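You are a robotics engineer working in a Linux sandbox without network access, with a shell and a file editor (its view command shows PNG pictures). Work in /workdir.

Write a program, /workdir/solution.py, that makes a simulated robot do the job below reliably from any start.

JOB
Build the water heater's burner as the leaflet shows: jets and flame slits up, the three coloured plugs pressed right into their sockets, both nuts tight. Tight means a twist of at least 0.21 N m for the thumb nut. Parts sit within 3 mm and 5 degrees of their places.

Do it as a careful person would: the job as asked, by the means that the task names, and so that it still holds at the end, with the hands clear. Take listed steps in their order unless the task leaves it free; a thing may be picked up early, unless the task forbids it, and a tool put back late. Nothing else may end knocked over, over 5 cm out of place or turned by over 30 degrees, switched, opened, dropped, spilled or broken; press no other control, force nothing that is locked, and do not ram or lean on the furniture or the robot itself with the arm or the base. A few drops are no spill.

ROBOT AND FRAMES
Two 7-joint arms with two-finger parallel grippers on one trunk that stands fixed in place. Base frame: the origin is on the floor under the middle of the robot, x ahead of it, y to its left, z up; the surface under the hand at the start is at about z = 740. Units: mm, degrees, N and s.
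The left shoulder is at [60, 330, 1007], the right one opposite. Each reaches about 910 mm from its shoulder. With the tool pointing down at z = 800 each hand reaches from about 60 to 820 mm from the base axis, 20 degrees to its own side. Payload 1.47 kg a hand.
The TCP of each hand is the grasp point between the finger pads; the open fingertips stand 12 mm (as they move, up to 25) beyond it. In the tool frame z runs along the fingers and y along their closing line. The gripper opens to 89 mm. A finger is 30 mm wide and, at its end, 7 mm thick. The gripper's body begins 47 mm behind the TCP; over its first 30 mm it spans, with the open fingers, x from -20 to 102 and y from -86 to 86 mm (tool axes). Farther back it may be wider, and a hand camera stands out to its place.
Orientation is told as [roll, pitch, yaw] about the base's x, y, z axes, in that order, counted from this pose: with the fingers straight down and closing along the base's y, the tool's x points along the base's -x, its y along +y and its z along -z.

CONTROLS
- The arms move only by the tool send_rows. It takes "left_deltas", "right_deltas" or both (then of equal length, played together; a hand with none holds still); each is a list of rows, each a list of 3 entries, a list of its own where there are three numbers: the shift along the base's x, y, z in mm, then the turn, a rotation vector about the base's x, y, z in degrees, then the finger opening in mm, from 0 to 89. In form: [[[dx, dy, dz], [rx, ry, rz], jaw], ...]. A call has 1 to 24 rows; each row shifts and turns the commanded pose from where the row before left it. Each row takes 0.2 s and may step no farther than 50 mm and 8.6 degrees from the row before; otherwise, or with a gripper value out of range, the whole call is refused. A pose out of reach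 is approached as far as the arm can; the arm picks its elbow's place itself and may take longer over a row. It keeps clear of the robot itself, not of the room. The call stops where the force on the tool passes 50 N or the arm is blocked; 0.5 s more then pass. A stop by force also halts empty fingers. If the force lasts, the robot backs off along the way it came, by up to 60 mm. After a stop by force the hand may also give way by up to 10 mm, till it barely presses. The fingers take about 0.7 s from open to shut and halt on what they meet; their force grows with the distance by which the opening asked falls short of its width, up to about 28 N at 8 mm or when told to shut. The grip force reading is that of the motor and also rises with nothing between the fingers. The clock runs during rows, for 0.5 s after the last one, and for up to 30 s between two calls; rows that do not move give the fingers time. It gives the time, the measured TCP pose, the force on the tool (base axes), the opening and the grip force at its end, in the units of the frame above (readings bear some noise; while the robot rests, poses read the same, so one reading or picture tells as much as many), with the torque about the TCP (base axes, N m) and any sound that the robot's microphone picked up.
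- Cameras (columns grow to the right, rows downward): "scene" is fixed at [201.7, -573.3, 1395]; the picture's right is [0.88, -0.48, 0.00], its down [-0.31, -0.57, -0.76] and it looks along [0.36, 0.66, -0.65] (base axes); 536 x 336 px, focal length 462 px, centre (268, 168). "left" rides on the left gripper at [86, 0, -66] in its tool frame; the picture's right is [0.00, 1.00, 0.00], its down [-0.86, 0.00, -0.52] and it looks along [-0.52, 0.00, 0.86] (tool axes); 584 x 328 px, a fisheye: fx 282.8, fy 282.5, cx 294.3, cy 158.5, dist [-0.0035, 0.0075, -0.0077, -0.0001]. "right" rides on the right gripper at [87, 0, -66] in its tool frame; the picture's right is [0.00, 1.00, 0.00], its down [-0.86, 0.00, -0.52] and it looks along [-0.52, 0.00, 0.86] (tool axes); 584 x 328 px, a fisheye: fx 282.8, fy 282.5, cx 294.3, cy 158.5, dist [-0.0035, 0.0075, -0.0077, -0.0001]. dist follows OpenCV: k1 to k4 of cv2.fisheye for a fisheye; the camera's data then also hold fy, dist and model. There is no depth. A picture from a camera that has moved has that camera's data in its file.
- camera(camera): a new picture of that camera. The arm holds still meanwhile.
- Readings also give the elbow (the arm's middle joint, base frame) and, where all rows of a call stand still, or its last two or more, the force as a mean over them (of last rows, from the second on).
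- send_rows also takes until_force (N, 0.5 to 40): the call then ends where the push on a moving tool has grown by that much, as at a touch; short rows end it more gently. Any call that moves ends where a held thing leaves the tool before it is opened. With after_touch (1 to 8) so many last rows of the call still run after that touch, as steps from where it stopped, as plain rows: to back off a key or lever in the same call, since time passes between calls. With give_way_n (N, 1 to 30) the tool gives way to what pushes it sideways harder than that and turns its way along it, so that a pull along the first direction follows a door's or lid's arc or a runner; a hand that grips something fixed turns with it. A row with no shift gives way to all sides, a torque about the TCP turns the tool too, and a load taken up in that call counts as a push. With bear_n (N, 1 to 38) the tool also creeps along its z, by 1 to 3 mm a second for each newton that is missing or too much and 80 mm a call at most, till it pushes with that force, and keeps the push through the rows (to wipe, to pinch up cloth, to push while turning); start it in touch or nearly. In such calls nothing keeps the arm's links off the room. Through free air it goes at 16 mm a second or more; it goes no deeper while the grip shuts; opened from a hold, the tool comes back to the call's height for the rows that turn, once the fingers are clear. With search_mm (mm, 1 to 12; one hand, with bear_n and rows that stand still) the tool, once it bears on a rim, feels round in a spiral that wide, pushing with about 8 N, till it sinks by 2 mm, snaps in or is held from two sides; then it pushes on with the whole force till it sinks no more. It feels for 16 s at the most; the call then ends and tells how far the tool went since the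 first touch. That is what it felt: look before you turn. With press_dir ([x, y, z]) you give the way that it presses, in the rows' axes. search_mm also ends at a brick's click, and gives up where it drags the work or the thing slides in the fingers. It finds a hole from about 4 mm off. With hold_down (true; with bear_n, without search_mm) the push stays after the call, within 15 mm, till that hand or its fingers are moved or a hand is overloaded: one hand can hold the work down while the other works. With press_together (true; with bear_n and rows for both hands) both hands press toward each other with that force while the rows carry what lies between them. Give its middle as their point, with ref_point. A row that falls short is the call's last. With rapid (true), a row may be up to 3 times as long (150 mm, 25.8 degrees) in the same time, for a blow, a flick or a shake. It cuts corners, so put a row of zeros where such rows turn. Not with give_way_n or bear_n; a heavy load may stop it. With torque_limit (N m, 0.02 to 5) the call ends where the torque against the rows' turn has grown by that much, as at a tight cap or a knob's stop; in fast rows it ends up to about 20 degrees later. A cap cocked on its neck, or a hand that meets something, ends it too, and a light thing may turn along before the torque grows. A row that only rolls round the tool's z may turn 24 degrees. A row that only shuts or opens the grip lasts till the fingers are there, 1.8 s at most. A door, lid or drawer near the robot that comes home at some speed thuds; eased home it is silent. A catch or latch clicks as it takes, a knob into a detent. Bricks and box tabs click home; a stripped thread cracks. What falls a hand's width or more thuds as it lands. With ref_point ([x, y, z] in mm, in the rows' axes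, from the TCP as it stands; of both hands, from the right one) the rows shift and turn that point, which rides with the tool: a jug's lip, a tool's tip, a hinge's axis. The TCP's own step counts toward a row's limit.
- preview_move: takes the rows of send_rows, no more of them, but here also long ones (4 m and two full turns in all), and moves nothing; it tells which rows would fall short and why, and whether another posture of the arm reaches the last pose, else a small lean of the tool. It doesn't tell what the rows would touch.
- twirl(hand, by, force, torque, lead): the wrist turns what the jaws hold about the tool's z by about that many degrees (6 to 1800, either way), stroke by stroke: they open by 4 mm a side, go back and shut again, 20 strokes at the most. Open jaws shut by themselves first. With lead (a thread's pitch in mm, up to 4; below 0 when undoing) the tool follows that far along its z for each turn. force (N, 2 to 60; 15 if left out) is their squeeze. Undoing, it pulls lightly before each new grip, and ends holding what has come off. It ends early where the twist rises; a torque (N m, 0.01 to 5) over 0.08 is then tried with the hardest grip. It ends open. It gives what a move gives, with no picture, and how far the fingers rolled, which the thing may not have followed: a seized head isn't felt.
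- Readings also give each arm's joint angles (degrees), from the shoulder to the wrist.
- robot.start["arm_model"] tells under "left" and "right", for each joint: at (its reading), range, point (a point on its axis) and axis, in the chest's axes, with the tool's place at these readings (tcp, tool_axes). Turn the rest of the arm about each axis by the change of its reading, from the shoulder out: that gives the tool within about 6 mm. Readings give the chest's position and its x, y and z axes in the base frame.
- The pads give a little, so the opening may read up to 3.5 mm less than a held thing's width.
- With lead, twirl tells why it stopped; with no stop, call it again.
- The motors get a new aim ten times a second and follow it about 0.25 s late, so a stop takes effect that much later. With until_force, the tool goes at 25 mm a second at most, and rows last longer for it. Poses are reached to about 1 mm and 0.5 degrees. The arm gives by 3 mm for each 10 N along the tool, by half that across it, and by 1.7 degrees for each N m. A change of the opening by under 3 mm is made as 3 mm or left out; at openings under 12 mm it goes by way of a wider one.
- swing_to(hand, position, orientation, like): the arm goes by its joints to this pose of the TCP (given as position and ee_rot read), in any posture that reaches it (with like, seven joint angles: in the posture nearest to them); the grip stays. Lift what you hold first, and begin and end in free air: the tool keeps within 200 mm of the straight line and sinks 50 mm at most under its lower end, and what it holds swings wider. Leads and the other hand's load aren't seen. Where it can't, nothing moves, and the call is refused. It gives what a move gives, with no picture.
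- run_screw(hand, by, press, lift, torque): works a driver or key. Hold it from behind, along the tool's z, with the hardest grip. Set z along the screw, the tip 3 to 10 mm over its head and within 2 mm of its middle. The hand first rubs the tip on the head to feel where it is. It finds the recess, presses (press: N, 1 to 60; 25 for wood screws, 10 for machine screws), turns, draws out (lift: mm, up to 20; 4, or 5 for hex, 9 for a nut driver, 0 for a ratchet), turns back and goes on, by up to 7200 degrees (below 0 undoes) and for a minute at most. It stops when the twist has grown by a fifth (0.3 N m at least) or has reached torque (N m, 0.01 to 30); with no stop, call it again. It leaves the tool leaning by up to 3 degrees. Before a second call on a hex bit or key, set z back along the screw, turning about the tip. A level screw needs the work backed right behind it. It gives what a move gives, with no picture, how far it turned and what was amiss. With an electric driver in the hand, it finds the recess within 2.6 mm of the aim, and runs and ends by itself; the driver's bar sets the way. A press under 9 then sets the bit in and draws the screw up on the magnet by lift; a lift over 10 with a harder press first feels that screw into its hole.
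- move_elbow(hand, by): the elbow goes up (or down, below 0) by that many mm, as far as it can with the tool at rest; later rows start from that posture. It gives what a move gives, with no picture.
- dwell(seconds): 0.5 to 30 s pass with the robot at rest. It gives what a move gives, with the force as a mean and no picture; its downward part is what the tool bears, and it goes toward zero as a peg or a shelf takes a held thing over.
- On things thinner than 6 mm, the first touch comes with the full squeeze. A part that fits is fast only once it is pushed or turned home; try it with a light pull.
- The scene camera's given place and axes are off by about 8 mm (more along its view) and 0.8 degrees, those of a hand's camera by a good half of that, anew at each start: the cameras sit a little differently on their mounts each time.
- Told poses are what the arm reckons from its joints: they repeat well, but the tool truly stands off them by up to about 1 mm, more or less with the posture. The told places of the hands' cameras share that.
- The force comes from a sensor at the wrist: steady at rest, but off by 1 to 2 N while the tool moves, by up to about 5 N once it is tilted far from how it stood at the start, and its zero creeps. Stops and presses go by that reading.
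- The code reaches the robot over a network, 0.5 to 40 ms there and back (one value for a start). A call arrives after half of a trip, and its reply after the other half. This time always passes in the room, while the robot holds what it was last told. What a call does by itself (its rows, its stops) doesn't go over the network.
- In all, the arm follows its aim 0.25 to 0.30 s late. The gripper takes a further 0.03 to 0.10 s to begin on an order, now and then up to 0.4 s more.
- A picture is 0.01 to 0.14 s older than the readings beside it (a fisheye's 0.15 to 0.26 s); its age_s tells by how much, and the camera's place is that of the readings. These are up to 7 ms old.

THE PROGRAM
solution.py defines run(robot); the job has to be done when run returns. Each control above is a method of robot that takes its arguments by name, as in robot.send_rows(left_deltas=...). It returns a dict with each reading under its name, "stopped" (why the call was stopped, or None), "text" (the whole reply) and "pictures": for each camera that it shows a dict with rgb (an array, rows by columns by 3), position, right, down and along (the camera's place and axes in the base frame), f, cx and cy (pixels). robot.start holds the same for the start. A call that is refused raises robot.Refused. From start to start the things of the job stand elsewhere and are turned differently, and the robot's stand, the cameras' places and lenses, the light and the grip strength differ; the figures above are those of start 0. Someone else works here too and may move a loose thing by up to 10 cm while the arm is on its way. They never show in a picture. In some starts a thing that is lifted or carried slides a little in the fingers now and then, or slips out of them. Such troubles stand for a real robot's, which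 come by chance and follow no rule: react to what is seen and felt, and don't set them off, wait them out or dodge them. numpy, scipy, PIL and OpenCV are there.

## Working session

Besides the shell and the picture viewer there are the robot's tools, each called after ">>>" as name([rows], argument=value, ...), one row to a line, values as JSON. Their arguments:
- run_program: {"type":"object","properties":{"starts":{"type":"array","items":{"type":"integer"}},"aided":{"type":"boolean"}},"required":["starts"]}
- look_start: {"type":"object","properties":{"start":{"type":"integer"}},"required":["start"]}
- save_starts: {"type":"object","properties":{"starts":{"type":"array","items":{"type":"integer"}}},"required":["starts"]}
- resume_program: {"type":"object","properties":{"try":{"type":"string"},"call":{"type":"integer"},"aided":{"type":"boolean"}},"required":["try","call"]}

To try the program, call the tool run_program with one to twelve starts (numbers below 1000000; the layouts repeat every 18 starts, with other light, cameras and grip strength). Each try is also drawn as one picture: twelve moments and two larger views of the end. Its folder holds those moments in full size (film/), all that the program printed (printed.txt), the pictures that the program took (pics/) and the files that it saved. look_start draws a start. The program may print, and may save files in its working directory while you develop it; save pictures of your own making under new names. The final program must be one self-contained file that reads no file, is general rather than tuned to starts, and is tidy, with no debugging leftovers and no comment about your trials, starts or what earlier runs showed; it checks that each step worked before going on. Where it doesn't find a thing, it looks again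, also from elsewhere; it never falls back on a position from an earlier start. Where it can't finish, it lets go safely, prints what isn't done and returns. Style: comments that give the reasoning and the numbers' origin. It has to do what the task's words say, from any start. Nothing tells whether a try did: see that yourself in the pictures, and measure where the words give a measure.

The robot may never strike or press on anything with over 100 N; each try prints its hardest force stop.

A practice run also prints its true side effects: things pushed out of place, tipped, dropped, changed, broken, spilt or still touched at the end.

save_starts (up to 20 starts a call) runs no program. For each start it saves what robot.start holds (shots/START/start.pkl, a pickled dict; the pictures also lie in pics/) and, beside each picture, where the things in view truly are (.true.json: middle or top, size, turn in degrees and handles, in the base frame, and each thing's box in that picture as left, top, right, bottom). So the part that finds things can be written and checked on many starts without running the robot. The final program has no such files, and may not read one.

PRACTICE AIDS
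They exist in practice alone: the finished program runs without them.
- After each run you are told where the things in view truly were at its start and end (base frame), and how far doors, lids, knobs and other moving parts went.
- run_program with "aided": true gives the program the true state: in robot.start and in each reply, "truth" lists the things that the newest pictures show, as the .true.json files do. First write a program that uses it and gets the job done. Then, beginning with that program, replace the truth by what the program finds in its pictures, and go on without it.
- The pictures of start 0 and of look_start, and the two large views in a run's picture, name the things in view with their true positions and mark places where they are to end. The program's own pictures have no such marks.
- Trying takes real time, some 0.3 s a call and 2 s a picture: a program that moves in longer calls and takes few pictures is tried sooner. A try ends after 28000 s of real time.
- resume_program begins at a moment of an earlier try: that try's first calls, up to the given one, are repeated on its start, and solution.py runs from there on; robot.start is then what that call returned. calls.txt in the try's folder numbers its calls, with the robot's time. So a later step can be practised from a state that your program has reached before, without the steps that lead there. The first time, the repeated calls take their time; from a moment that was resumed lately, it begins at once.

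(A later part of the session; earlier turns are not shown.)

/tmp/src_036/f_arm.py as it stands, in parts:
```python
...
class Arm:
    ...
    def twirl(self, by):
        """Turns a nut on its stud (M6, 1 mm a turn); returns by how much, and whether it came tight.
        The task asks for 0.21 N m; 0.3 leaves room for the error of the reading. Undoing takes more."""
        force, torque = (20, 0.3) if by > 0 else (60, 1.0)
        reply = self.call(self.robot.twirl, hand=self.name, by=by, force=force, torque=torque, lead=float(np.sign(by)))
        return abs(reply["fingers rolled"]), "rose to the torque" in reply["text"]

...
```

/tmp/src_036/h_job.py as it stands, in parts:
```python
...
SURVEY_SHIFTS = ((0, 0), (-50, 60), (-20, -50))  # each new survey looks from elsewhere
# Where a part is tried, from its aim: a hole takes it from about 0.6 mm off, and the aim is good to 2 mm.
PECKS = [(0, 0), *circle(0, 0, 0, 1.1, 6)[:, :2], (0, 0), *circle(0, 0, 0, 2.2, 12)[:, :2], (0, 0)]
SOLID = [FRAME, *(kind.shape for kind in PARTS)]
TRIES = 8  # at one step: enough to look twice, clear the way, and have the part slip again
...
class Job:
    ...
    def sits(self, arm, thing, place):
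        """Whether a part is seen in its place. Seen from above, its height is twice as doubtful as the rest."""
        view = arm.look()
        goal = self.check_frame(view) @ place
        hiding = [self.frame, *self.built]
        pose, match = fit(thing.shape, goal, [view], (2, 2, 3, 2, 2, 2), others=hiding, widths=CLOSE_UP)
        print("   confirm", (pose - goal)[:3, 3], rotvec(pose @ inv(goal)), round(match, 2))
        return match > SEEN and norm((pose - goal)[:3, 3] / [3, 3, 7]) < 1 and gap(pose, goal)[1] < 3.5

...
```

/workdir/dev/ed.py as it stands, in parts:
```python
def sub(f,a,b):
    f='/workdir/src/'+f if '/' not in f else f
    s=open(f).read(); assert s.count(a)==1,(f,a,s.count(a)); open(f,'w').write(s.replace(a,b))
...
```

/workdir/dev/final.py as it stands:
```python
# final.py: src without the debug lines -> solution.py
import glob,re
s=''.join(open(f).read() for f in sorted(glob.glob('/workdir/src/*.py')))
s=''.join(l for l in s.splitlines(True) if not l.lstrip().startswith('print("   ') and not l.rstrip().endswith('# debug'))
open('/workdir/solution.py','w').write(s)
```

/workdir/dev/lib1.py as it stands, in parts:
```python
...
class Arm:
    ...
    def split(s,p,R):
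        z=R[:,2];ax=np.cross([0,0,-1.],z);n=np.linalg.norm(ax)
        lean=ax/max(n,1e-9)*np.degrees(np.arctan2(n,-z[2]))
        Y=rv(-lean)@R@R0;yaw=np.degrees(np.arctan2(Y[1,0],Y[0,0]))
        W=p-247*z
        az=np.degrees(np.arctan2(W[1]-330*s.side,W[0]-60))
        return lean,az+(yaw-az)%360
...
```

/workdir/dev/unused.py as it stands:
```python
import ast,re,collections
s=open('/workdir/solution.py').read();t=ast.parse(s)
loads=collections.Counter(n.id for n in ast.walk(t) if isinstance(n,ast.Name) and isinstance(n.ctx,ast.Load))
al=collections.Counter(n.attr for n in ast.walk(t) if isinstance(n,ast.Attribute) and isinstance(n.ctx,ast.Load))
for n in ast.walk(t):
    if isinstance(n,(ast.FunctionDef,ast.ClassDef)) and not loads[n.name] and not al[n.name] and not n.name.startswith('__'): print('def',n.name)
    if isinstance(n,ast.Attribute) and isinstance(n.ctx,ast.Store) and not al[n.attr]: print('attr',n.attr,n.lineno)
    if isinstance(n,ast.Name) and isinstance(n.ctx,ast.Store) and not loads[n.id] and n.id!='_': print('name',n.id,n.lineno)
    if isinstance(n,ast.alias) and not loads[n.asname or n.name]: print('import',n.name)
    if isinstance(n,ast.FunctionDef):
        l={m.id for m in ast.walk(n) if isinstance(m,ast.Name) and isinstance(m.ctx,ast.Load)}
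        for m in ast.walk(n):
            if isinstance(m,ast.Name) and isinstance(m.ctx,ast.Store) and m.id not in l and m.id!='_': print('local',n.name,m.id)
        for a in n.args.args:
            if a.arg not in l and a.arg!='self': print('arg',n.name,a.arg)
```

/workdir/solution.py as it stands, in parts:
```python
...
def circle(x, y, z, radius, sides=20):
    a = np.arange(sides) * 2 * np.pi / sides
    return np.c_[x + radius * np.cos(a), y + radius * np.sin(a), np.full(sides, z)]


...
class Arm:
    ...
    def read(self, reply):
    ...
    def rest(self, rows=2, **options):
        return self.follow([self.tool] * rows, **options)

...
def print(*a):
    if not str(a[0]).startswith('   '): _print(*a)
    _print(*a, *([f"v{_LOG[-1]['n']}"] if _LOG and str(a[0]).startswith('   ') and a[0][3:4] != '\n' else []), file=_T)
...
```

```bash
cd /workdir && export OPENBLAS_NUM_THREADS=1 && python3 - <<'E'
exec(open('dev/ed.py').read())
sub('h_job.py','''# Where a part is tried, from its aim: a hole takes it from about 0.6 mm off, and the aim is good to 2 mm.
PECKS = [(0, 0), *circle(0, 0, 0, 1.1, 6)[:, :2], (0, 0), *circle(0, 0, 0, 2.2, 12)[:, :2], (0, 0)]
''','''# Where a part is tried, from its aim: a hole takes it from about 0.6 mm off, so the places are 1.1 mm apart.
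# The errors of camera and arm add up to 3 mm at the most. The aim itself is tried again before each ring.
PECKS = [spot for ring in (1, 2, 3) for spot in ((0, 0), *circle(0, 0, 0, 1.1 * ring, 6 * ring)[:, :2])]
''')
sub('h_job.py','its height is twice as doubtful as the rest."""','its height is far more doubtful than the rest."""')
sub('h_job.py','[3, 3, 7]','[3, 3, 9]')
E
python3 dev/final.py && python3 dev/unused.py; python3 -c "
import time;t=time.time()
import solution as s;print(len(s.PECKS),time.time()-t)"; wc solution.py; grep -n "print(\|debug\|open(\|pickle\|truth\|TODO" solution.py; awk 'length>120' solution.py | wc -l; python3 -m pyflakes solution.py 2>&1 | head
```

```text
def run
name STEP 315
39 2.310621738433838
  1921  13772 101682 solution.py
561:    def footprint(self):
566:        a, b = self.footprint(), other.footprint()
774:        rim = ((thing.footprint()[:, 0] - MAPPED[0]) / GRID).round().astype(np.int32)[:, ::-1].copy()
1894:                print(f"{step.name}: {mishap}")
1916:        print(f"Stopped: {mishap}.")
1920:        print(f"The hands are not clear: {mishap}.")
1921:    print("Not done: " + ", ".join(step.name for step in job.to_do()) if job.to_do() else "The burner is built.")
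0
python3.13: No module named pyflakes
```

>>> run_program(starts=[2025,2026,2027,2028,2029,2030,2031,2032,2033,3006])

```text
start 2025: the program ran to its end; ended at 1561 s after 840 calls; force stops 0; side effects: none; picture: runs/037_start2025/film.png
truly, at the start (base frame, mm): burner frame middle [605.0, -100.0, 794.0], turned -90.0 degrees; jet manifold middle [717.0, -104.0, 753.0], turned -91.0 degrees; burner bar middle [573.0, 171.0, 775.0], turned -116.0 degrees; burner bar middle [558.0, 141.0, 775.0], turned -116.0 degrees; burner bar middle [543.0, 111.0, 775.0], turned -116.0 degrees; burner bar middle [595.0, -318.0, 775.0], turned -97.0 degrees; burner bar middle [591.0, -351.0, 775.0], turned -97.0 degrees; burner bar middle [587.0, -385.0, 775.0], turned -97.0 degrees; clamp strap middle [782.0, -75.0, 756.0], turned -94.0 degrees; thumb nut middle [698.0, 120.0, 747.0], turned -55.0 degrees; thumb nut middle [664.0, 62.0, 747.0], turned -173.0 degrees; pilot nozzle middle [624.0, -257.0, 747.0], turned 175.0 degrees; spark plug middle [799.0, -251.0, 747.0], turned -55.0 degrees; flame probe middle [784.0, -354.0, 747.0], turned 177.0 degrees; vinegar bottle middle [498.0, 260.0, 793.0], turned -90.0 degrees; slotted block middle [558.0, 141.0, 751.0], turned -116.0 degrees
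truly, at the end (base frame, mm): burner frame middle [605.0, -99.0, 794.0], turned -91.0 degrees; jet manifold middle [622.0, -99.0, 757.0], turned 89.0 degrees; burner bar middle [623.0, -84.0, 799.0], turned -91.0 degrees; burner bar middle [622.0, -54.0, 799.0], turned -90.0 degrees; burner bar middle [623.0, -24.0, 799.0], turned 89.0 degrees; burner bar middle [622.0, -114.0, 799.0], turned -90.0 degrees; burner bar middle [622.0, -144.0, 799.0], turned -91.0 degrees; burner bar middle [622.0, -174.0, 799.0], turned -91.0 degrees; clamp strap middle [623.0, -99.0, 832.0], turned -91.0 degrees; thumb nut middle [621.0, -212.0, 843.0], turned -130.0 degrees; thumb nut middle [624.0, 14.0, 843.0], turned 159.0 degrees; pilot nozzle middle [543.0, -98.0, 807.0], turned -118.0 degrees; spark plug middle [544.0, -58.0, 807.0], turned 109.0 degrees; flame probe middle [543.0, -138.0, 807.0], turned -160.0 degrees; cruet stand middle [448.0, 425.0, 756.0], turned -90.0 degrees; cruet handle middle [593.0, 425.0, 826.0], turned 90.0 degrees
jet manifold: the fingers met something on their way down
The burner is built.

start 2026: the program ran to its end; ended at 1328 s after 699 calls; force stops 0; side effects: none; picture: runs/037_start2026/film.png
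truly, at the start (base frame, mm): burner frame middle [605.0, -50.0, 794.0], turned -90.0 degrees; jet manifold middle [744.0, -48.0, 753.0], turned -85.0 degrees; burner bar middle [540.0, 191.0, 775.0], turned -119.0 degrees; burner bar middle [523.0, 161.0, 775.0], turned -119.0 degrees; burner bar middle [507.0, 131.0, 775.0], turned -119.0 degrees; burner bar middle [573.0, -214.0, 775.0], turned -91.0 degrees; burner bar middle [573.0, -248.0, 775.0], turned -91.0 degrees; burner bar middle [572.0, -282.0, 775.0], turned -91.0 degrees; clamp strap middle [800.0, -26.0, 756.0], turned -91.0 degrees; thumb nut middle [755.0, 199.0, 747.0], turned 145.0 degrees; thumb nut middle [706.0, 126.0, 747.0], turned -127.0 degrees; pilot nozzle middle [485.0, -67.0, 747.0], turned 21.0 degrees; spark plug middle [662.0, -324.0, 747.0], turned -90.0 degrees; flame probe middle [610.0, -345.0, 747.0], turned 89.0 degrees; filter housing middle [553.0, -400.0, 793.0], turned 90.0 degrees; vinegar bottle middle [498.0, 310.0, 793.0], turned -90.0 degrees
truly, at the end (base frame, mm): burner frame middle [605.0, -49.0, 794.0], turned -90.0 degrees; jet manifold middle [622.0, -50.0, 757.0], turned -90.0 degrees; burner bar middle [623.0, -35.0, 799.0], turned -90.0 degrees; burner bar middle [623.0, -5.0, 799.0], turned -90.0 degrees; burner bar middle [623.0, 26.0, 799.0], turned -90.0 degrees; burner bar middle [623.0, -65.0, 799.0], turned -90.0 degrees; burner bar middle [623.0, -94.0, 799.0], turned -90.0 degrees; burner bar middle [623.0, -124.0, 799.0], turned -90.0 degrees; clamp strap middle [622.0, -50.0, 832.0], turned 90.0 degrees; thumb nut middle [623.0, -162.0, 843.0], turned -155.0 degrees; thumb nut middle [623.0, 64.0, 843.0], turned 28.0 degrees; pilot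 nozzle middle [544.0, -49.0, 807.0], turned -115.0 degrees; spark plug middle [544.0, -9.0, 807.0], turned -102.0 degrees; flame probe middle [544.0, -89.0, 807.0], turned -95.0 degrees; cruet stand middle [448.0, 475.0, 756.0], turned -90.0 degrees; cruet handle middle [593.0, 475.0, 826.0], turned 90.0 degrees
The burner is built.

start 2027: the program ran to its end; ended at 1268 s after 648 calls; force stops 0; side effects: none; picture: runs/037_start2027/film.png
truly, at the start (base frame, mm): burner frame middle [456.0, -40.0, 794.0], turned -28.0 degrees; jet manifold middle [641.0, 19.0, 753.0], turned -88.0 degrees; burner bar middle [538.0, 186.0, 775.0], turned -90.0 degrees; burner bar middle [538.0, 152.0, 775.0], turned -90.0 degrees; burner bar middle [537.0, 118.0, 775.0], turned -90.0 degrees; burner bar middle [517.0, -217.0, 775.0], turned -63.0 degrees; burner bar middle [532.0, -247.0, 775.0], turned -63.0 degrees; burner bar middle [547.0, -277.0, 775.0], turned -63.0 degrees; clamp strap middle [741.0, -50.0, 756.0], turned -90.0 degrees; thumb nut middle [498.0, 243.0, 747.0], turned 126.0 degrees; thumb nut middle [566.0, 257.0, 747.0], turned 50.0 degrees; pilot nozzle middle [691.0, -130.0, 747.0], turned -43.0 degrees; spark plug middle [655.0, -175.0, 747.0], turned 137.0 degrees; flame probe middle [741.0, -254.0, 747.0], turned -67.0 degrees; filter housing middle [503.0, -400.0, 793.0], turned 90.0 degrees; slotted block middle [532.0, -247.0, 751.0], turned -63.0 degrees
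truly, at the end (base frame, mm): burner frame middle [456.0, -39.0, 794.0], turned -28.0 degrees; jet manifold middle [465.0, -24.0, 757.0], turned -28.0 degrees; burner bar middle [451.0, -17.0, 799.0], turned -28.0 degrees; burner bar middle [425.0, -3.0, 799.0], turned -28.0 degrees; burner bar middle [399.0, 12.0, 799.0], turned -28.0 degrees; burner bar middle [478.0, -31.0, 799.0], turned -28.0 degrees; burner bar middle [504.0, -45.0, 799.0], turned -28.0 degrees; burner bar middle [531.0, -59.0, 799.0], turned -28.0 degrees; clamp strap middle [464.0, -24.0, 832.0], turned -28.0 degrees; thumb nut middle [365.0, 29.0, 843.0], turned 71.0 degrees; thumb nut middle [564.0, -76.0, 843.0], turned -89.0 degrees; pilot nozzle middle [428.0, -93.0, 807.0], turned -74.0 degrees; spark plug middle [392.0, -75.0, 807.0], turned -14.0 degrees; flame probe middle [463.0, -112.0, 807.0], turned -142.0 degrees; cruet handle middle [543.0, 475.0, 826.0], turned 90.0 degrees; cruet stand middle [398.0, 475.0, 756.0], turned -90.0 degrees
The burner is built.

start 2028: the program ran to its end; ended at 1452 s after 736 calls; force stops 0; side effects: none; picture: runs/037_start2028/film.png
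truly, at the start (base frame, mm): burner frame middle [555.0, 50.0, 794.0], turned -90.0 degrees; jet manifold middle [682.0, 54.0, 753.0], turned -89.0 degrees; burner bar middle [539.0, 297.0, 775.0], turned -101.0 degrees; burner bar middle [532.0, 263.0, 775.0], turned -101.0 degrees; burner bar middle [526.0, 230.0, 775.0], turned -101.0 degrees; burner bar middle [527.0, -116.0, 775.0], turned -96.0 degrees; burner bar middle [524.0, -150.0, 775.0], turned -96.0 degrees; burner bar middle [520.0, -183.0, 775.0], turned -96.0 degrees; clamp strap middle [739.0, 72.0, 756.0], turned -88.0 degrees; thumb nut middle [710.0, 290.0, 747.0], turned -73.0 degrees; thumb nut middle [637.0, 264.0, 747.0], turned 80.0 degrees; pilot nozzle middle [384.0, -27.0, 747.0], turned -46.0 degrees; spark plug middle [757.0, -92.0, 748.0], turned 159.0 degrees; flame probe middle [714.0, -209.0, 747.0], turned 31.0 degrees; slotted block middle [532.0, 263.0, 751.0], turned -101.0 degrees; vinegar bottle middle [448.0, 410.0, 793.0], turned -90.0 degrees
truly, at the end (base frame, mm): burner frame middle [556.0, 51.0, 794.0], turned -90.0 degrees; jet manifold middle [573.0, 51.0, 757.0], turned 90.0 degrees; burner bar middle [573.0, -24.0, 799.0], turned -90.0 degrees; burner bar middle [573.0, 6.0, 799.0], turned -90.0 degrees; burner bar middle [574.0, 36.0, 799.0], turned -90.0 degrees; burner bar middle [574.0, 126.0, 799.0], turned -90.0 degrees; burner bar middle [574.0, 96.0, 799.0], turned -90.0 degrees; burner bar middle [573.0, 66.0, 799.0], turned -90.0 degrees; clamp strap middle [573.0, 50.0, 832.0], turned 90.0 degrees; thumb nut middle [573.0, -62.0, 843.0], turned -96.0 degrees; thumb nut middle [574.0, 164.0, 843.0], turned -41.0 degrees; pilot nozzle middle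 [495.0, 51.0, 807.0], turned 174.0 degrees; spark plug middle [495.0, 91.0, 807.0], turned -122.0 degrees; flame probe middle [494.0, 11.0, 807.0], turned 19.0 degrees; pepper pot middle [338.0, 415.0, 769.0], turned 90.0 degrees; cruet handle middle [543.0, 575.0, 826.0], turned 90.0 degrees
red plug: the hand was stopped on its way (stopped in row 8 (left hand): the held thing left the tool; the commanded pose is now the measured one)
The burner is built.

start 2029: the program ran to its end; ended at 1604 s after 855 calls; force stops 0; side effects: none; picture: runs/037_start2029/film.png
truly, at the start (base frame, mm): burner frame middle [571.0, -44.0, 794.0], turned -86.0 degrees; jet manifold middle [680.0, -50.0, 753.0], turned -90.0 degrees; burner bar middle [436.0, 208.0, 775.0], turned -102.0 degrees; burner bar middle [429.0, 174.0, 775.0], turned -102.0 degrees; burner bar middle [422.0, 141.0, 775.0], turned -102.0 degrees; burner bar middle [416.0, -143.0, 775.0], turned -88.0 degrees; burner bar middle [417.0, -177.0, 775.0], turned -88.0 degrees; burner bar middle [418.0, -211.0, 775.0], turned -88.0 degrees; clamp strap middle [743.0, -5.0, 756.0], turned -85.0 degrees; thumb nut middle [700.0, 178.0, 747.0], turned 115.0 degrees; thumb nut middle [561.0, 138.0, 747.0], turned 67.0 degrees; pilot nozzle middle [684.0, -254.0, 747.0], turned -90.0 degrees; spark plug middle [764.0, -320.0, 747.0], turned 56.0 degrees; flame probe middle [741.0, -213.0, 747.0], turned 34.0 degrees; vinegar bottle middle [448.0, 310.0, 793.0], turned -90.0 degrees; slotted block middle [429.0, 174.0, 751.0], turned -102.0 degrees
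truly, at the end (base frame, mm): burner frame middle [571.0, -44.0, 794.0], turned -87.0 degrees; jet manifold middle [589.0, -43.0, 757.0], turned 94.0 degrees; burner bar middle [591.0, -88.0, 799.0], turned -86.0 degrees; burner bar middle [587.0, -28.0, 799.0], turned -86.0 degrees; burner bar middle [584.0, 32.0, 799.0], turned -87.0 degrees; burner bar middle [585.0, 2.0, 799.0], turned -86.0 degrees; burner bar middle [589.0, -58.0, 799.0], turned -86.0 degrees; burner bar middle [593.0, -118.0, 799.0], turned -86.0 degrees; clamp strap middle [589.0, -42.0, 832.0], turned -87.0 degrees; thumb nut middle [595.0, -156.0, 843.0], turned 134.0 degrees; thumb nut middle [582.0, 70.0, 843.0], turned -2.0 degrees; pilot nozzle middle [510.0, -48.0, 807.0], turned -135.0 degrees; spark plug middle [507.0, -8.0, 807.0], turned -135.0 degrees; flame probe middle [512.0, -88.0, 807.0], turned 119.0 degrees; cruet handle middle [543.0, 475.0, 826.0], turned 90.0 degrees; cruet stand middle [398.0, 475.0, 756.0], turned -90.0 degrees
white plug: the fingers met something on their way down
white plug: the fingers met something on their way down
The burner is built.

start 2030: the program ran to its end; ended at 2347 s after 1364 calls; force stops 0; side effects: none; picture: runs/037_start2030/film.png
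truly, at the start (base frame, mm): burner frame middle [555.0, -50.0, 794.0], turned -90.0 degrees; jet manifold middle [673.0, -49.0, 753.0], turned -94.0 degrees; burner bar middle [415.0, 189.0, 775.0], turned -105.0 degrees; burner bar middle [406.0, 156.0, 775.0], turned -105.0 degrees; burner bar middle [398.0, 123.0, 775.0], turned -105.0 degrees; burner bar middle [532.0, -262.0, 775.0], turned -74.0 degrees; burner bar middle [541.0, -295.0, 775.0], turned -74.0 degrees; burner bar middle [551.0, -327.0, 775.0], turned -74.0 degrees; clamp strap middle [741.0, 2.0, 756.0], turned -89.0 degrees; thumb nut middle [512.0, 204.0, 747.0], turned 85.0 degrees; thumb nut middle [602.0, 116.0, 747.0], turned 104.0 degrees; pilot nozzle middle [370.0, -54.0, 747.0], turned -122.0 degrees; spark plug middle [705.0, -239.0, 747.0], turned 62.0 degrees; flame probe middle [390.0, -276.0, 747.0], turned 125.0 degrees; slotted block middle [406.0, 156.0, 751.0], turned -105.0 degrees; vinegar bottle middle [448.0, 310.0, 793.0], turned -90.0 degrees
truly, at the end (base frame, mm): burner frame middle [553.0, -54.0, 794.0], turned -91.0 degrees; jet manifold middle [571.0, -54.0, 757.0], turned 89.0 degrees; burner bar middle [571.0, -40.0, 799.0], turned -91.0 degrees; burner bar middle [571.0, -10.0, 799.0], turned -91.0 degrees; burner bar middle [572.0, 20.0, 799.0], turned -91.0 degrees; burner bar middle [571.0, -70.0, 799.0], turned -91.0 degrees; burner bar middle [571.0, -99.0, 799.0], turned -91.0 degrees; burner bar middle [570.0, -130.0, 799.0], turned -91.0 degrees; clamp strap middle [570.0, -55.0, 832.0], turned -91.0 degrees; thumb nut middle [569.0, -168.0, 843.0], turned -6.0 degrees; thumb nut middle [573.0, 58.0, 844.0], turned -43.0 degrees; pilot nozzle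 middle [492.0, -54.0, 808.0], turned -178.0 degrees; spark plug middle [493.0, -14.0, 807.0], turned 148.0 degrees; flame probe middle [491.0, -94.0, 808.0], turned 148.0 degrees; cruet handle middle [543.0, 475.0, 826.0], turned 90.0 degrees; cruet stand middle [398.0, 475.0, 756.0], turned -90.0 degrees
bar 6: the fingers met something on their way down
bar 6: the fingers met something on their way down
clamp strap: the part did not come up (stopped in row 7 (left hand): the held thing left the tool; the commanded pose is now the measured one)
thumb nut 2: the part did not find its way in
The burner is built.

start 2031: the program ran to its end; ended at 1559 s after 816 calls; force stops 0; side effects: none; picture: runs/037_start2031/film.png
truly, at the start (base frame, mm): burner frame middle [555.0, 50.0, 794.0], turned -90.0 degrees; jet manifold middle [371.0, 39.0, 753.0], turned -104.0 degrees; burner bar middle [557.0, 293.0, 775.0], turned -81.0 degrees; burner bar middle [562.0, 259.0, 775.0], turned -81.0 degrees; burner bar middle [567.0, 226.0, 775.0], turned -81.0 degrees; burner bar middle [539.0, -121.0, 775.0], turned -87.0 degrees; burner bar middle [541.0, -155.0, 775.0], turned -87.0 degrees; burner bar middle [542.0, -188.0, 775.0], turned -87.0 degrees; clamp strap middle [740.0, 37.0, 756.0], turned -90.0 degrees; thumb nut middle [733.0, 214.0, 747.0], turned 128.0 degrees; thumb nut middle [674.0, 212.0, 747.0], turned -42.0 degrees; pilot nozzle middle [680.0, 94.0, 747.0], turned 25.0 degrees; spark plug middle [683.0, -102.0, 747.0], turned -46.0 degrees; flame probe middle [384.0, -219.0, 747.0], turned 41.0 degrees; filter housing middle [503.0, -300.0, 793.0], turned 90.0 degrees; slotted block middle [541.0, -155.0, 751.0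], turned -87.0 degrees
truly, at the end (base frame, mm): burner frame middle [555.0, 52.0, 794.0], turned -90.0 degrees; jet manifold middle [573.0, 52.0, 757.0], turned -90.0 degrees; burner bar middle [573.0, -23.0, 799.0], turned -90.0 degrees; burner bar middle [573.0, 7.0, 799.0], turned -90.0 degrees; burner bar middle [573.0, 37.0, 799.0], turned -90.0 degrees; burner bar middle [572.0, 127.0, 799.0], turned 90.0 degrees; burner bar middle [573.0, 97.0, 799.0], turned -90.0 degrees; burner bar middle [573.0, 67.0, 799.0], turned -90.0 degrees; clamp strap middle [574.0, 51.0, 832.0], turned -90.0 degrees; thumb nut middle [573.0, -61.0, 843.0], turned 97.0 degrees; thumb nut middle [573.0, 165.0, 843.0], turned 157.0 degrees; pilot nozzle middle [494.0, 52.0, 807.0], turned -145.0 degrees; spark plug middle [494.0, 92.0, 807.0], turned 119.0 degrees; flame probe middle [494.0, 12.0, 808.0], turned -108.0 degrees; pepper pot middle [338.0, 415.0, 769.0], turned 90.0 degrees; cruet handle middle [543.0, 575.0, 826.0], turned 90.0 degrees
clamp strap: the part did not come up (stopped in row 9 (left hand): the held thing left the tool; the commanded pose is now the measured one)
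The burner is built.

start 2032: the program ran to its end; ended at 1408 s after 709 calls; force stops 0; side effects: none; picture: runs/037_start2032/film.png
truly, at the start (base frame, mm): burner frame middle [555.0, -50.0, 794.0], turned -90.0 degrees; jet manifold middle [680.0, -45.0, 753.0], turned -99.0 degrees; burner bar middle [521.0, 179.0, 775.0], turned -95.0 degrees; burner bar middle [518.0, 145.0, 775.0], turned -95.0 degrees; burner bar middle [515.0, 111.0, 775.0], turned -95.0 degrees; burner bar middle [533.0, -224.0, 775.0], turned -90.0 degrees; burner bar middle [533.0, -258.0, 775.0], turned -90.0 degrees; burner bar middle [533.0, -292.0, 775.0], turned -90.0 degrees; clamp strap middle [758.0, -29.0, 756.0], turned -92.0 degrees; thumb nut middle [749.0, 129.0, 747.0], turned 80.0 degrees; thumb nut middle [696.0, 98.0, 747.0], turned 111.0 degrees; pilot nozzle middle [400.0, -276.0, 747.0], turned 84.0 degrees; spark plug middle [628.0, -324.0, 747.0], turned 122.0 degrees; flame probe middle [721.0, -214.0, 747.0], turned 102.0 degrees; slotted block middle [518.0, 145.0, 751.0], turned -95.0 degrees; vinegar bottle middle [448.0, 310.0, 793.0], turned -90.0 degrees
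truly, at the end (base frame, mm): burner frame middle [553.0, -51.0, 794.0], turned -90.0 degrees; jet manifold middle [571.0, -51.0, 757.0], turned 90.0 degrees; burner bar middle [571.0, -35.0, 799.0], turned -90.0 degrees; burner bar middle [570.0, -6.0, 799.0], turned -90.0 degrees; burner bar middle [571.0, 24.0, 799.0], turned -90.0 degrees; burner bar middle [571.0, -66.0, 799.0], turned -89.0 degrees; burner bar middle [571.0, -96.0, 799.0], turned -90.0 degrees; burner bar middle [572.0, -126.0, 799.0], turned -90.0 degrees; clamp strap middle [571.0, -52.0, 832.0], turned -90.0 degrees; thumb nut middle [572.0, -164.0, 843.0], turned 85.0 degrees; thumb nut middle [571.0, 62.0, 843.0], turned -6.0 degrees; pilot nozzle middle [492.0, -51.0, 807.0], turned 148.0 degrees; spark plug middle [492.0, -11.0, 807.0], turned 162.0 degrees; flame probe middle [492.0, -91.0, 807.0], turned 145.0 degrees; cruet handle middle [543.0, 475.0, 826.0], turned 90.0 degrees; cruet stand middle [398.0, 475.0, 756.0], turned -90.0 degrees
thumb nut 2: the fingers did not close on the part
The burner is built.

start 2033: the program ran to its end; ended at 1402 s after 713 calls; force stops 0; side effects: none; picture: runs/037_start2033/film.png
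truly, at the start (base frame, mm): burner frame middle [506.0, -114.0, 794.0], turned -94.0 degrees; jet manifold middle [674.0, -83.0, 753.0], turned -94.0 degrees; burner bar middle [464.0, 122.0, 775.0], turned -68.0 degrees; burner bar middle [477.0, 90.0, 775.0], turned -68.0 degrees; burner bar middle [490.0, 59.0, 775.0], turned -68.0 degrees; burner bar middle [533.0, -274.0, 775.0], turned -90.0 degrees; burner bar middle [533.0, -308.0, 775.0], turned -90.0 degrees; burner bar middle [533.0, -342.0, 775.0], turned -90.0 degrees; clamp strap middle [728.0, -88.0, 756.0], turned -89.0 degrees; thumb nut middle [618.0, 138.0, 747.0], turned 123.0 degrees; thumb nut middle [646.0, 72.0, 747.0], turned 109.0 degrees; pilot nozzle middle [401.0, -332.0, 747.0], turned 154.0 degrees; spark plug middle [734.0, -292.0, 747.0], turned 154.0 degrees; flame probe middle [725.0, -383.0, 747.0], turned -110.0 degrees; filter housing middle [503.0, -450.0, 793.0], turned 90.0 degrees; filter housing middle [593.0, -450.0, 793.0], turned 90.0 degrees
truly, at the end (base frame, mm): burner frame middle [505.0, -114.0, 794.0], turned -94.0 degrees; jet manifold middle [522.0, -116.0, 757.0], turned 86.0 degrees; burner bar middle [524.0, -101.0, 799.0], turned -94.0 degrees; burner bar middle [526.0, -71.0, 799.0], turned 85.0 degrees; burner bar middle [528.0, -41.0, 799.0], turned -94.0 degrees; burner bar middle [521.0, -131.0, 799.0], turned -94.0 degrees; burner bar middle [519.0, -161.0, 799.0], turned -95.0 degrees; burner bar middle [516.0, -191.0, 799.0], turned -94.0 degrees; clamp strap middle [522.0, -116.0, 832.0], turned 85.0 degrees; thumb nut middle [514.0, -228.0, 843.0], turned 132.0 degrees; thumb nut middle [531.0, -3.0, 843.0], turned 81.0 degrees; pilot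 nozzle middle [444.0, -110.0, 807.0], turned 6.0 degrees; spark plug middle [447.0, -70.0, 807.0], turned 159.0 degrees; flame probe middle [441.0, -149.0, 807.0], turned -141.0 degrees; cruet handle middle [543.0, 425.0, 826.0], turned 90.0 degrees; filter housing middle [503.0, -450.0, 793.0], turned 90.0 degrees
blue plug: the fingers did not close on the part
The burner is built.

start 3006: the program ran to its end; ended at 1551 s after 795 calls; force stops 0; side effects: none; picture: runs/037_start3006/film.png
truly, at the start (base frame, mm): burner frame middle [482.0, -1.0, 794.0], turned 163.0 degrees; jet manifold middle [677.0, -31.0, 753.0], turned -87.0 degrees; burner bar middle [474.0, 246.0, 775.0], turned -86.0 degrees; burner bar middle [476.0, 212.0, 775.0], turned -86.0 degrees; burner bar middle [479.0, 179.0, 775.0], turned -86.0 degrees; burner bar middle [593.0, -170.0, 775.0], turned -94.0 degrees; burner bar middle [591.0, -204.0, 775.0], turned -94.0 degrees; burner bar middle [588.0, -238.0, 775.0], turned -94.0 degrees; clamp strap middle [791.0, 0.0, 756.0], turned -90.0 degrees; thumb nut middle [586.0, 187.0, 747.0], turned -3.0 degrees; thumb nut middle [685.0, 122.0, 747.0], turned -138.0 degrees; pilot nozzle middle [386.0, -179.0, 747.0], turned 122.0 degrees; spark plug middle [732.0, -26.0, 747.0], turned 60.0 degrees; flame probe middle [493.0, -178.0, 747.0], turned -73.0 degrees; slotted block middle [476.0, 212.0, 751.0], turned -86.0 degrees; slotted block middle [591.0, -204.0, 751.0], turned -94.0 degrees
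truly, at the end (base frame, mm): burner frame middle [480.0, -2.0, 794.0], turned 162.0 degrees; jet manifold middle [475.0, -19.0, 757.0], turned -17.0 degrees; burner bar middle [403.0, 4.0, 799.0], turned 162.0 degrees; burner bar middle [460.0, -14.0, 799.0], turned 162.0 degrees; burner bar middle [517.0, -33.0, 799.0], turned 162.0 degrees; burner bar middle [546.0, -41.0, 799.0], turned -17.0 degrees; burner bar middle [489.0, -23.0, 799.0], turned -17.0 degrees; burner bar middle [432.0, -5.0, 799.0], turned -17.0 degrees; clamp strap middle [475.0, -19.0, 832.0], turned 162.0 degrees; thumb nut middle [367.0, 16.0, 843.0], turned 85.0 degrees; thumb nut middle [582.0, -53.0, 843.0], turned 23.0 degrees; pilot nozzle middle [498.0, 57.0, 807.0], turned 140.0 degrees; spark plug middle [537.0, 45.0, 807.0], turned 146.0 degrees; flame probe middle [460.0, 69.0, 807.0], turned 133.0 degrees; pepper pot middle [388.0, 365.0, 769.0], turned 90.0 degrees; cruet stand middle [448.0, 525.0, 756.0], turned -90.0 degrees
thumb nut 1: the hand was stopped above the burner (stopped in row 2 (left hand): the force on the tool changed by as much as was asked; the commanded pose now lies on the row's line, as far along as the tool got)
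The burner is built.
```

```bash
cd /workdir/runs/037_start2030 && ls && ls film pics | head -30 && wc calls.txt && grep -n -i "twirl" calls.txt | cut -c1-260 && cd ../037_start3006 && grep -n -i "twirl" calls.txt | cut -c1-260
```

```text
calls.txt
film
film.png
pics
printed.txt
solution.py
film:
00_0s.png
01_52s.png
02_110s.png
03_221s.png
04_348s.png
05_533s.png
06_734s.png
07_976s.png
08_1203s.png
09_1532s.png
10_1885s.png
11_2347s.png

pics:
000_left.json
000_left.png
000_right.json
000_right.png
000_scene.json
000_scene.png
012_left.json
012_left.png
015_left.json
015_left.png
018_left.json
018_left.png
022_left.json
022_left.png
025_left.json
 1364  5456 30253 calls.txt
920:920 1531.6 s twirl
921:921 1597.9 s twirl
1359:1359 2257.1 s twirl
1360:1360 2334.9 s twirl
754:754 1239.5 s twirl
755:755 1301.1 s twirl
756:756 1334.2 s twirl
788:788 1448.2 s twirl
789:789 1508.5 s twirl
790:790 1542.6 s twirl
```

View /workdir/runs/037_start2030/film.png

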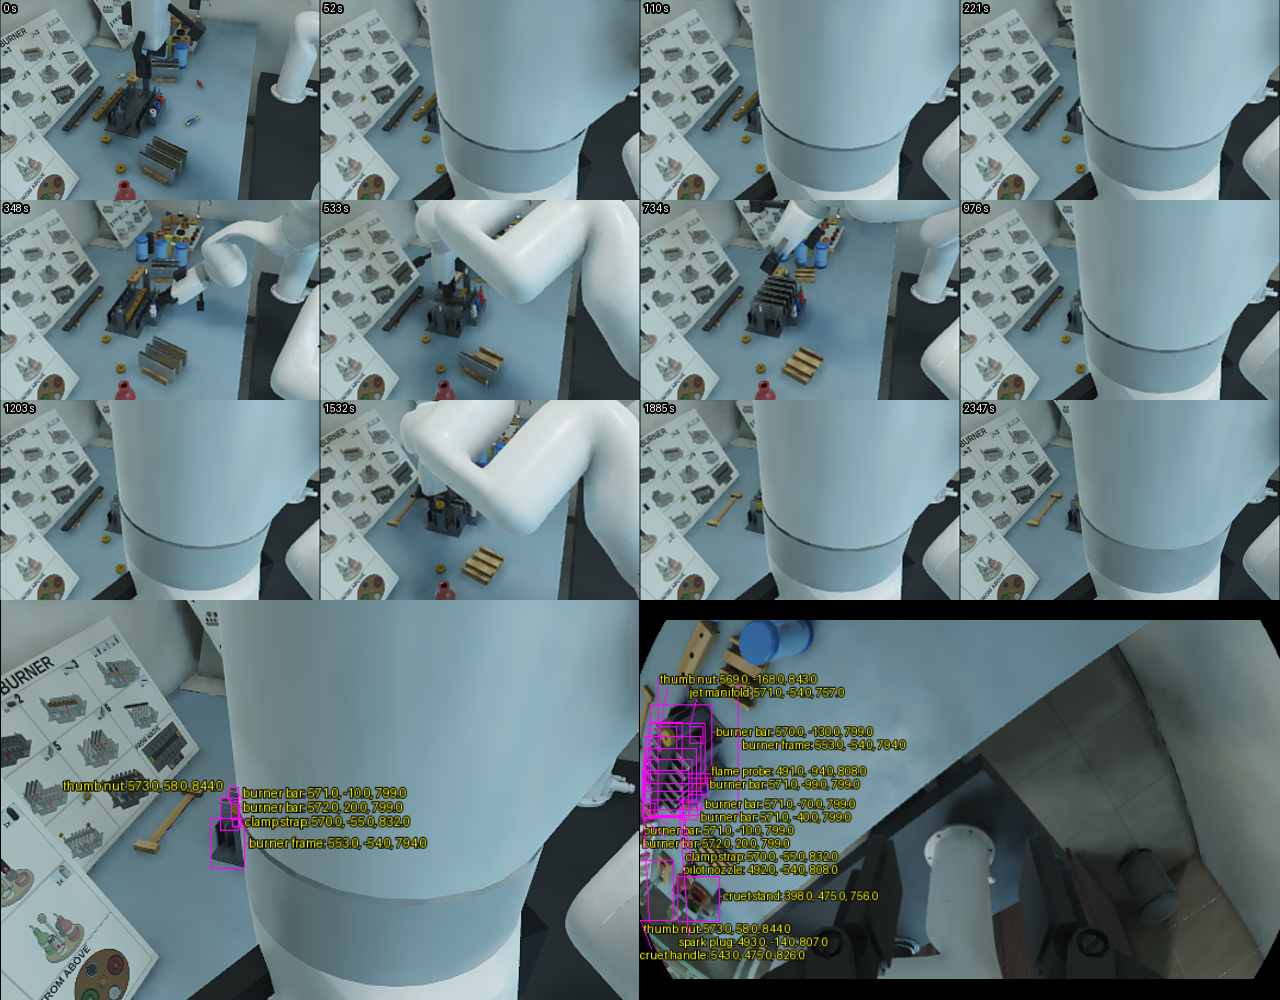

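```bash
cd /workdir && cp solution.py /tmp/final_037.py && cp -r src /tmp/src_037 && md5sum solution.py && tail -12 runs/037_start2030/calls.txt && cat > solution.py <<'E'
def run(robot):
    def show(r):
        print(r["text"][:900])
        for t in r.get("truth", []):
            if any(k in str(t) for k in ("nut", "strap", "frame", "probe", "nozzle", "plug")): print("   ", t)
    print(robot.start["left_position"], robot.start["right_position"])
    hand = "left" if robot.start["left_position"][2] < 950 else "right"
    for _ in range(2):
        r = robot.twirl(hand=hand, by=1800, force=20, torque=0.3, lead=1.0)
        show(r)
    show(robot.camera(camera=hand))
E
```

```text
de029daf31d75f2ce7b0106a6afb4bfa  solution.py
1353 2186.7 s send_rows
1354 2187.4 s send_rows
1355 2188.6 s send_rows
1356 2189.8 s send_rows
1357 2192.1 s send_rows
1358 2193.2 s send_rows
1359 2257.1 s twirl
1360 2334.9 s twirl
1361 2336.4 s send_rows
1362 2337.8 s send_rows
1363 2342.6 s send_rows
1364 2346.9 s send_rows
```

>>> resume_program(try="037_start2030", call=1359, aided=true)

```text
start 2030: the program ran to its end; ended at 2342 s after 3 calls; force stops 0; side effects: none; picture: runs/038_start2030/film.png
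truly, at the start (base frame, mm): burner frame middle [555.0, -50.0, 794.0], turned -90.0 degrees; jet manifold middle [673.0, -49.0, 753.0], turned -94.0 degrees; burner bar middle [415.0, 189.0, 775.0], turned -105.0 degrees; burner bar middle [406.0, 156.0, 775.0], turned -105.0 degrees; burner bar middle [398.0, 123.0, 775.0], turned -105.0 degrees; burner bar middle [532.0, -262.0, 775.0], turned -74.0 degrees; burner bar middle [541.0, -295.0, 775.0], turned -74.0 degrees; burner bar middle [551.0, -327.0, 775.0], turned -74.0 degrees; clamp strap middle [741.0, 2.0, 756.0], turned -89.0 degrees; thumb nut middle [512.0, 204.0, 747.0], turned 85.0 degrees; thumb nut middle [602.0, 116.0, 747.0], turned 104.0 degrees; pilot nozzle middle [370.0, -54.0, 747.0], turned -122.0 degrees; spark plug middle [705.0, -239.0, 747.0], turned 62.0 degrees; flame probe middle [390.0, -276.0, 747.0], turned 125.0 degrees; slotted block middle [406.0, 156.0, 751.0], turned -105.0 degrees; vinegar bottle middle [448.0, 310.0, 793.0], turned -90.0 degrees
truly, at the end (base frame, mm): burner frame middle [553.0, -54.0, 794.0], turned -91.0 degrees; jet manifold middle [571.0, -54.0, 757.0], turned 89.0 degrees; burner bar middle [571.0, -39.0, 799.0], turned -91.0 degrees; burner bar middle [571.0, -9.0, 799.0], turned -91.0 degrees; burner bar middle [572.0, 21.0, 799.0], turned -90.0 degrees; burner bar middle [571.0, -69.0, 799.0], turned -91.0 degrees; burner bar middle [571.0, -99.0, 799.0], turned -91.0 degrees; burner bar middle [570.0, -129.0, 799.0], turned -91.0 degrees; clamp strap middle [570.0, -54.0, 832.0], turned -91.0 degrees; thumb nut middle [569.0, -167.0, 843.0], turned -5.0 degrees; thumb nut middle [573.0, 59.0, 844.0], turned -43.0 degrees; pilot nozzle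 middle [492.0, -53.0, 808.0], turned -178.0 degrees; spark plug middle [493.0, -13.0, 807.0], turned 148.0 degrees; flame probe middle [491.0, -93.0, 808.0], turned 148.0 degrees; probe block middle [648.0, -250.0, 751.0], turned -90.0 degrees; slotted block middle [541.0, -295.0, 751.0], turned -74.0 degrees
sition: [0.0, -0.1, 1006.9]
chest axes: [[1.0, 0.0, 0.0], [0.0, 1.0, 0.0], [0.0, 0.0, 1.0]]
fingers rolled: 146.0
strokes: 3
stopped: the twist at the wrist rose to the torque asked for
    {'name': 'burner frame', 'centre': [553.0, -54.0, 794.0], 'size': [250.0, 152.0, 107.0], 'yaw': -91.0, 'tilt': 0, 'foot_top_z': [740.0, 847.0]}
    {'name': 'clamp strap', 'centre': [570.0, -54.0, 832.0], 'size': [250.0, 22.0, 9.0], 'yaw': -91.0, 'tilt': 0, 'foot_top_z': [827.0, 836.0]}
    {'name': 'thumb nut', 'centre': [569.0, -167.0, 843.0], 'size': [28.0, 28.0, 14.0], 'yaw': -5.0, 'tilt': 0, 'foot_top_z': [836.0, 850.0]}
    {'name': 'thumb nut', 'centre': [573.0, 59.0, 844.0], 'size': [28.0, 28.0, 14.0], 'yaw': -43.0, 'tilt': 0, 'foot_top_z': [837.0, 851.0]}
    {'name': 'pilot nozzle', 'centre': [492.0, -53.0, 808.0], 'size': [15.0, 15.0, 60.0], 'yaw': -178.0, 'tilt': 0, 'foot_top_z': [778.0, 838.0]}
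    {'name': 'spark plug', 'centre': [493.0, -13.0, 807.0], 'size': [15.0, 15.0, 60.0], 'yaw': 148.0, 'tilt': 0, 'foot_top_z': [777.0, 837.0]}
    {'name': 'flame probe', 'centre': [491.0, -93.0, 808.0], 'size': [15.0, 15.0, 60.0], 'yaw': 148.0, 'tilt': 0, 'foot_top_z': [778.0, 838.0]}
    {'name': 'probe block', 'centre': [648.0, -250.0, 751.0], 'size': [116.0, 40.0, 23.0], 'yaw': -90.0, 'tilt': 0, 'foot_top_z': [740.0, 763.0]}
taken
    {'name': 'burner frame', 'centre': [553.0, -54.0, 794.0], 'size': [250.0, 152.0, 107.0], 'yaw': -91.0, 'tilt': 0, 'foot_top_z': [740.0, 847.0]}
    {'name': 'clamp strap', 'centre': [570.0, -54.0, 832.0], 'size': [250.0, 22.0, 9.0], 'yaw': -91.0, 'tilt': 0, 'foot_top_z': [827.0, 836.0]}
    {'name': 'thumb nut', 'centre': [569.0, -167.0, 843.0], 'size': [28.0, 28.0, 14.0], 'yaw': -5.0, 'tilt': 0, 'foot_top_z': [836.0, 850.0]}
    {'name': 'thumb nut', 'centre': [573.0, 59.0, 844.0], 'size': [28.0, 28.0, 14.0], 'yaw': -43.0, 'tilt': 0, 'foot_top_z': [837.0, 851.0]}
    {'name': 'pilot nozzle', 'centre': [492.0, -53.0, 808.0], 'size': [15.0, 15.0, 60.0], 'yaw': -178.0, 'tilt': 0, 'foot_top_z': [778.0, 838.0]}
    {'name': 'spark plug', 'centre': [493.0, -13.0, 807.0], 'size': [15.0, 15.0, 60.0], 'yaw': 148.0, 'tilt': 0, 'foot_top_z': [777.0, 837.0]}
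    {'name': 'flame probe', 'centre': [491.0, -93.0, 808.0], 'size': [15.0, 15.0, 60.0], 'yaw': 148.0, 'tilt': 0, 'foot_top_z': [778.0, 838.0]}
    {'name': 'probe block', 'centre': [648.0, -250.0, 751.0], 'size': [116.0, 40.0, 23.0], 'yaw': -90.0, 'tilt': 0, 'foot_top_z': [740.0, 763.0]}
```

```bash
cd /workdir && cp /tmp/final_037.py solution.py && grep -v "^    {" runs/038_start2030/printed.txt | cut -c1-300; grep "thumb nut" runs/038_start2030/printed.txt; ls runs/038_start2030/pics; grep -h "turned" runs/03[456]*/printed.txt | sort | uniq -c | sort -k3 -n | awk '{printf "%s ",$3}'; for d in runs/037*; do echo $d $(grep -c twirl $d/calls.txt); done
```

```text
[279.6, 520.7, 1100.2] [570.0, -166.6, 869.8]
t: 2316.7
left_position: [279.6, 520.7, 1100.2]
left_ee_rot: [-0.1, -0.1, -140.1]
left_ft_force: [0.0, -1.3, -0.4]
left_mean force: [-0.09, -1.15, -0.5]
left_ft_torque: [0.19, 0.0, 0.0]
left_grip_width: 88.8
left_gripper_force: 0.1
left_joint angles: [-40.0, -35.6, -0.6, 126.6, -0.4, 89.2, -0.6]
left_elbow: [-38.0, 247.9, 1275.9]
right_position: [570.2, -167.5, 867.6]
right_ee_rot: [0.8, 0.5, 36.7]
right_ft_force: [0.1, -0.1, 0.8]
right_mean force: [0.19, -0.12, 0.9]
right_ft_torque: [0.04, 0.01, -0.02]
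right_grip_width: 39.2
right_gripper_force: 0.1
right_joint angles: [31.6, 19.8, -15.5, 109.0, 7.3, 52.8, 155.8]
right_elbow: [193.0, -265.0, 1265.1]
chest position: [0.0, -0.1, 1006.9]
chest axes: [[1.0, 0.0, 0.0], [0.0, 1.0, 0.0], [0.0, 0.0, 1.0]]
fingers rolled: 880.0
strokes: 6
t: 2342.0
left_position: [279.6, 520.7, 1100.2]
left_ee_rot: [-0.1, -0.1, -140.1]
left_ft_force: [0.0, -1.4, -0.4]
left_mean force: [0.02, -1.28, -0.36]
left_ft_torque: [0.2, 0.0, 0.01]
left_grip_width: 88.8
left_gripper_force: 0.0
left_joint angles: [-40.0, -35.6, -0.6, 126.6, -0.4, 89.2, -0.6]
left_elbow: [-38.8, 248.3, 1276.2]
right_position: [569.9, -167.6, 867.1]
right_ee_rot: [0.8, -0.7, 106.3]
right_ft_force: [0.2, -0.2, 0.9]
right_mean force: [0.24, -0.24, 1.04]
right_ft_torque: [0.04, 0.03, -0.02]
right_grip_width: 39.2
right_gripper_force: 0.1
right_joint angles: [22.4, 19.3, -5.5, 109.2, 3.1, 52.5, 89.0]
right_elbow: [196.9, -279.0, 1266.0]
chest position: [0.0, -0.1, 1006.9]
chest axes: [[1.0, 0.0, 0.0], [0.0, 1.0, 0.0], [0.0, 0.0, 1.0]]
fingers rolled: 146.0
strokes: 3
stopped: the twist at the wrist rose to the torque asked for
taken
    {'name': 'thumb nut', 'centre': [570.0, -167.0, 844.0], 'size': [28.0, 28.0, 14.0], 'yaw': 149.0, 'tilt': 0, 'foot_top_z': [837.0, 851.0]}
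    {'name': 'thumb nut', 'centre': [572.0, 59.0, 844.0], 'size': [28.0, 28.0, 14.0], 'yaw': -43.0, 'tilt': 0, 'foot_top_z': [837.0, 851.0]}
    {'name': 'thumb nut', 'centre': [569.0, -167.0, 843.0], 'size': [28.0, 28.0, 14.0], 'yaw': -5.0, 'tilt': 0, 'foot_top_z': [836.0, 850.0]}
    {'name': 'thumb nut', 'centre': [573.0, 59.0, 844.0], 'size': [28.0, 28.0, 14.0], 'yaw': -43.0, 'tilt': 0, 'foot_top_z': [837.0, 851.0]}
    {'name': 'thumb nut', 'centre': [569.0, -167.0, 843.0], 'size': [28.0, 28.0, 14.0], 'yaw': -5.0, 'tilt': 0, 'foot_top_z': [836.0, 850.0]}
    {'name': 'thumb nut', 'centre': [573.0, 59.0, 844.0], 'size': [28.0, 28.0, 14.0], 'yaw': -43.0, 'tilt': 0, 'foot_top_z': [837.0, 851.0]}
1429_right.json
1429_right.png
runs/037_start2025 6
runs/037_start2026 6
runs/037_start2027 6
runs/037_start2028 6
runs/037_start2029 6
runs/037_start2030 4
runs/037_start2031 6
runs/037_start2032 6
runs/037_start2033 6
runs/037_start3006 6
```

```bash
cd /workdir && sed -n 905,926p runs/037_start2030/calls.txt && cat > solution.py <<'E'
def run(robot):
    def show(r):
        print([l for l in r["text"].split("\n") if not l.startswith(("right_", "chest", "left_elbow", "left_mean"))])
        for t in r.get("truth", []):
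            if "nut" in t["name"]: print("   ", t)
    show(robot.start)
    show(robot.camera(camera="left"))
    for tq in (0.21, 0.3, 0.5):
        show(robot.twirl(hand="left", by=720, force=20, torque=tq, lead=1.0))
        show(robot.camera(camera="left"))
E
```

```text
905 1454.1 s send_rows
906 1454.9 s send_rows
907 1454.9 s camera
908 1456.1 s send_rows
909 1457.7 s send_rows
910 1458.4 s send_rows
911 1458.4 s camera
912 1459.6 s send_rows
913 1461.7 s send_rows
914 1462.4 s send_rows
915 1462.5 s camera
916 1463.6 s send_rows
917 1464.5 s send_rows
918 1466.8 s send_rows
919 1467.9 s send_rows
920 1531.6 s twirl
921 1597.9 s twirl
922 1599.3 s send_rows
923 1600.7 s send_rows
924 1604.4 s send_rows
925 1611.8 s send_rows
926 1614.5 s swing_to
```

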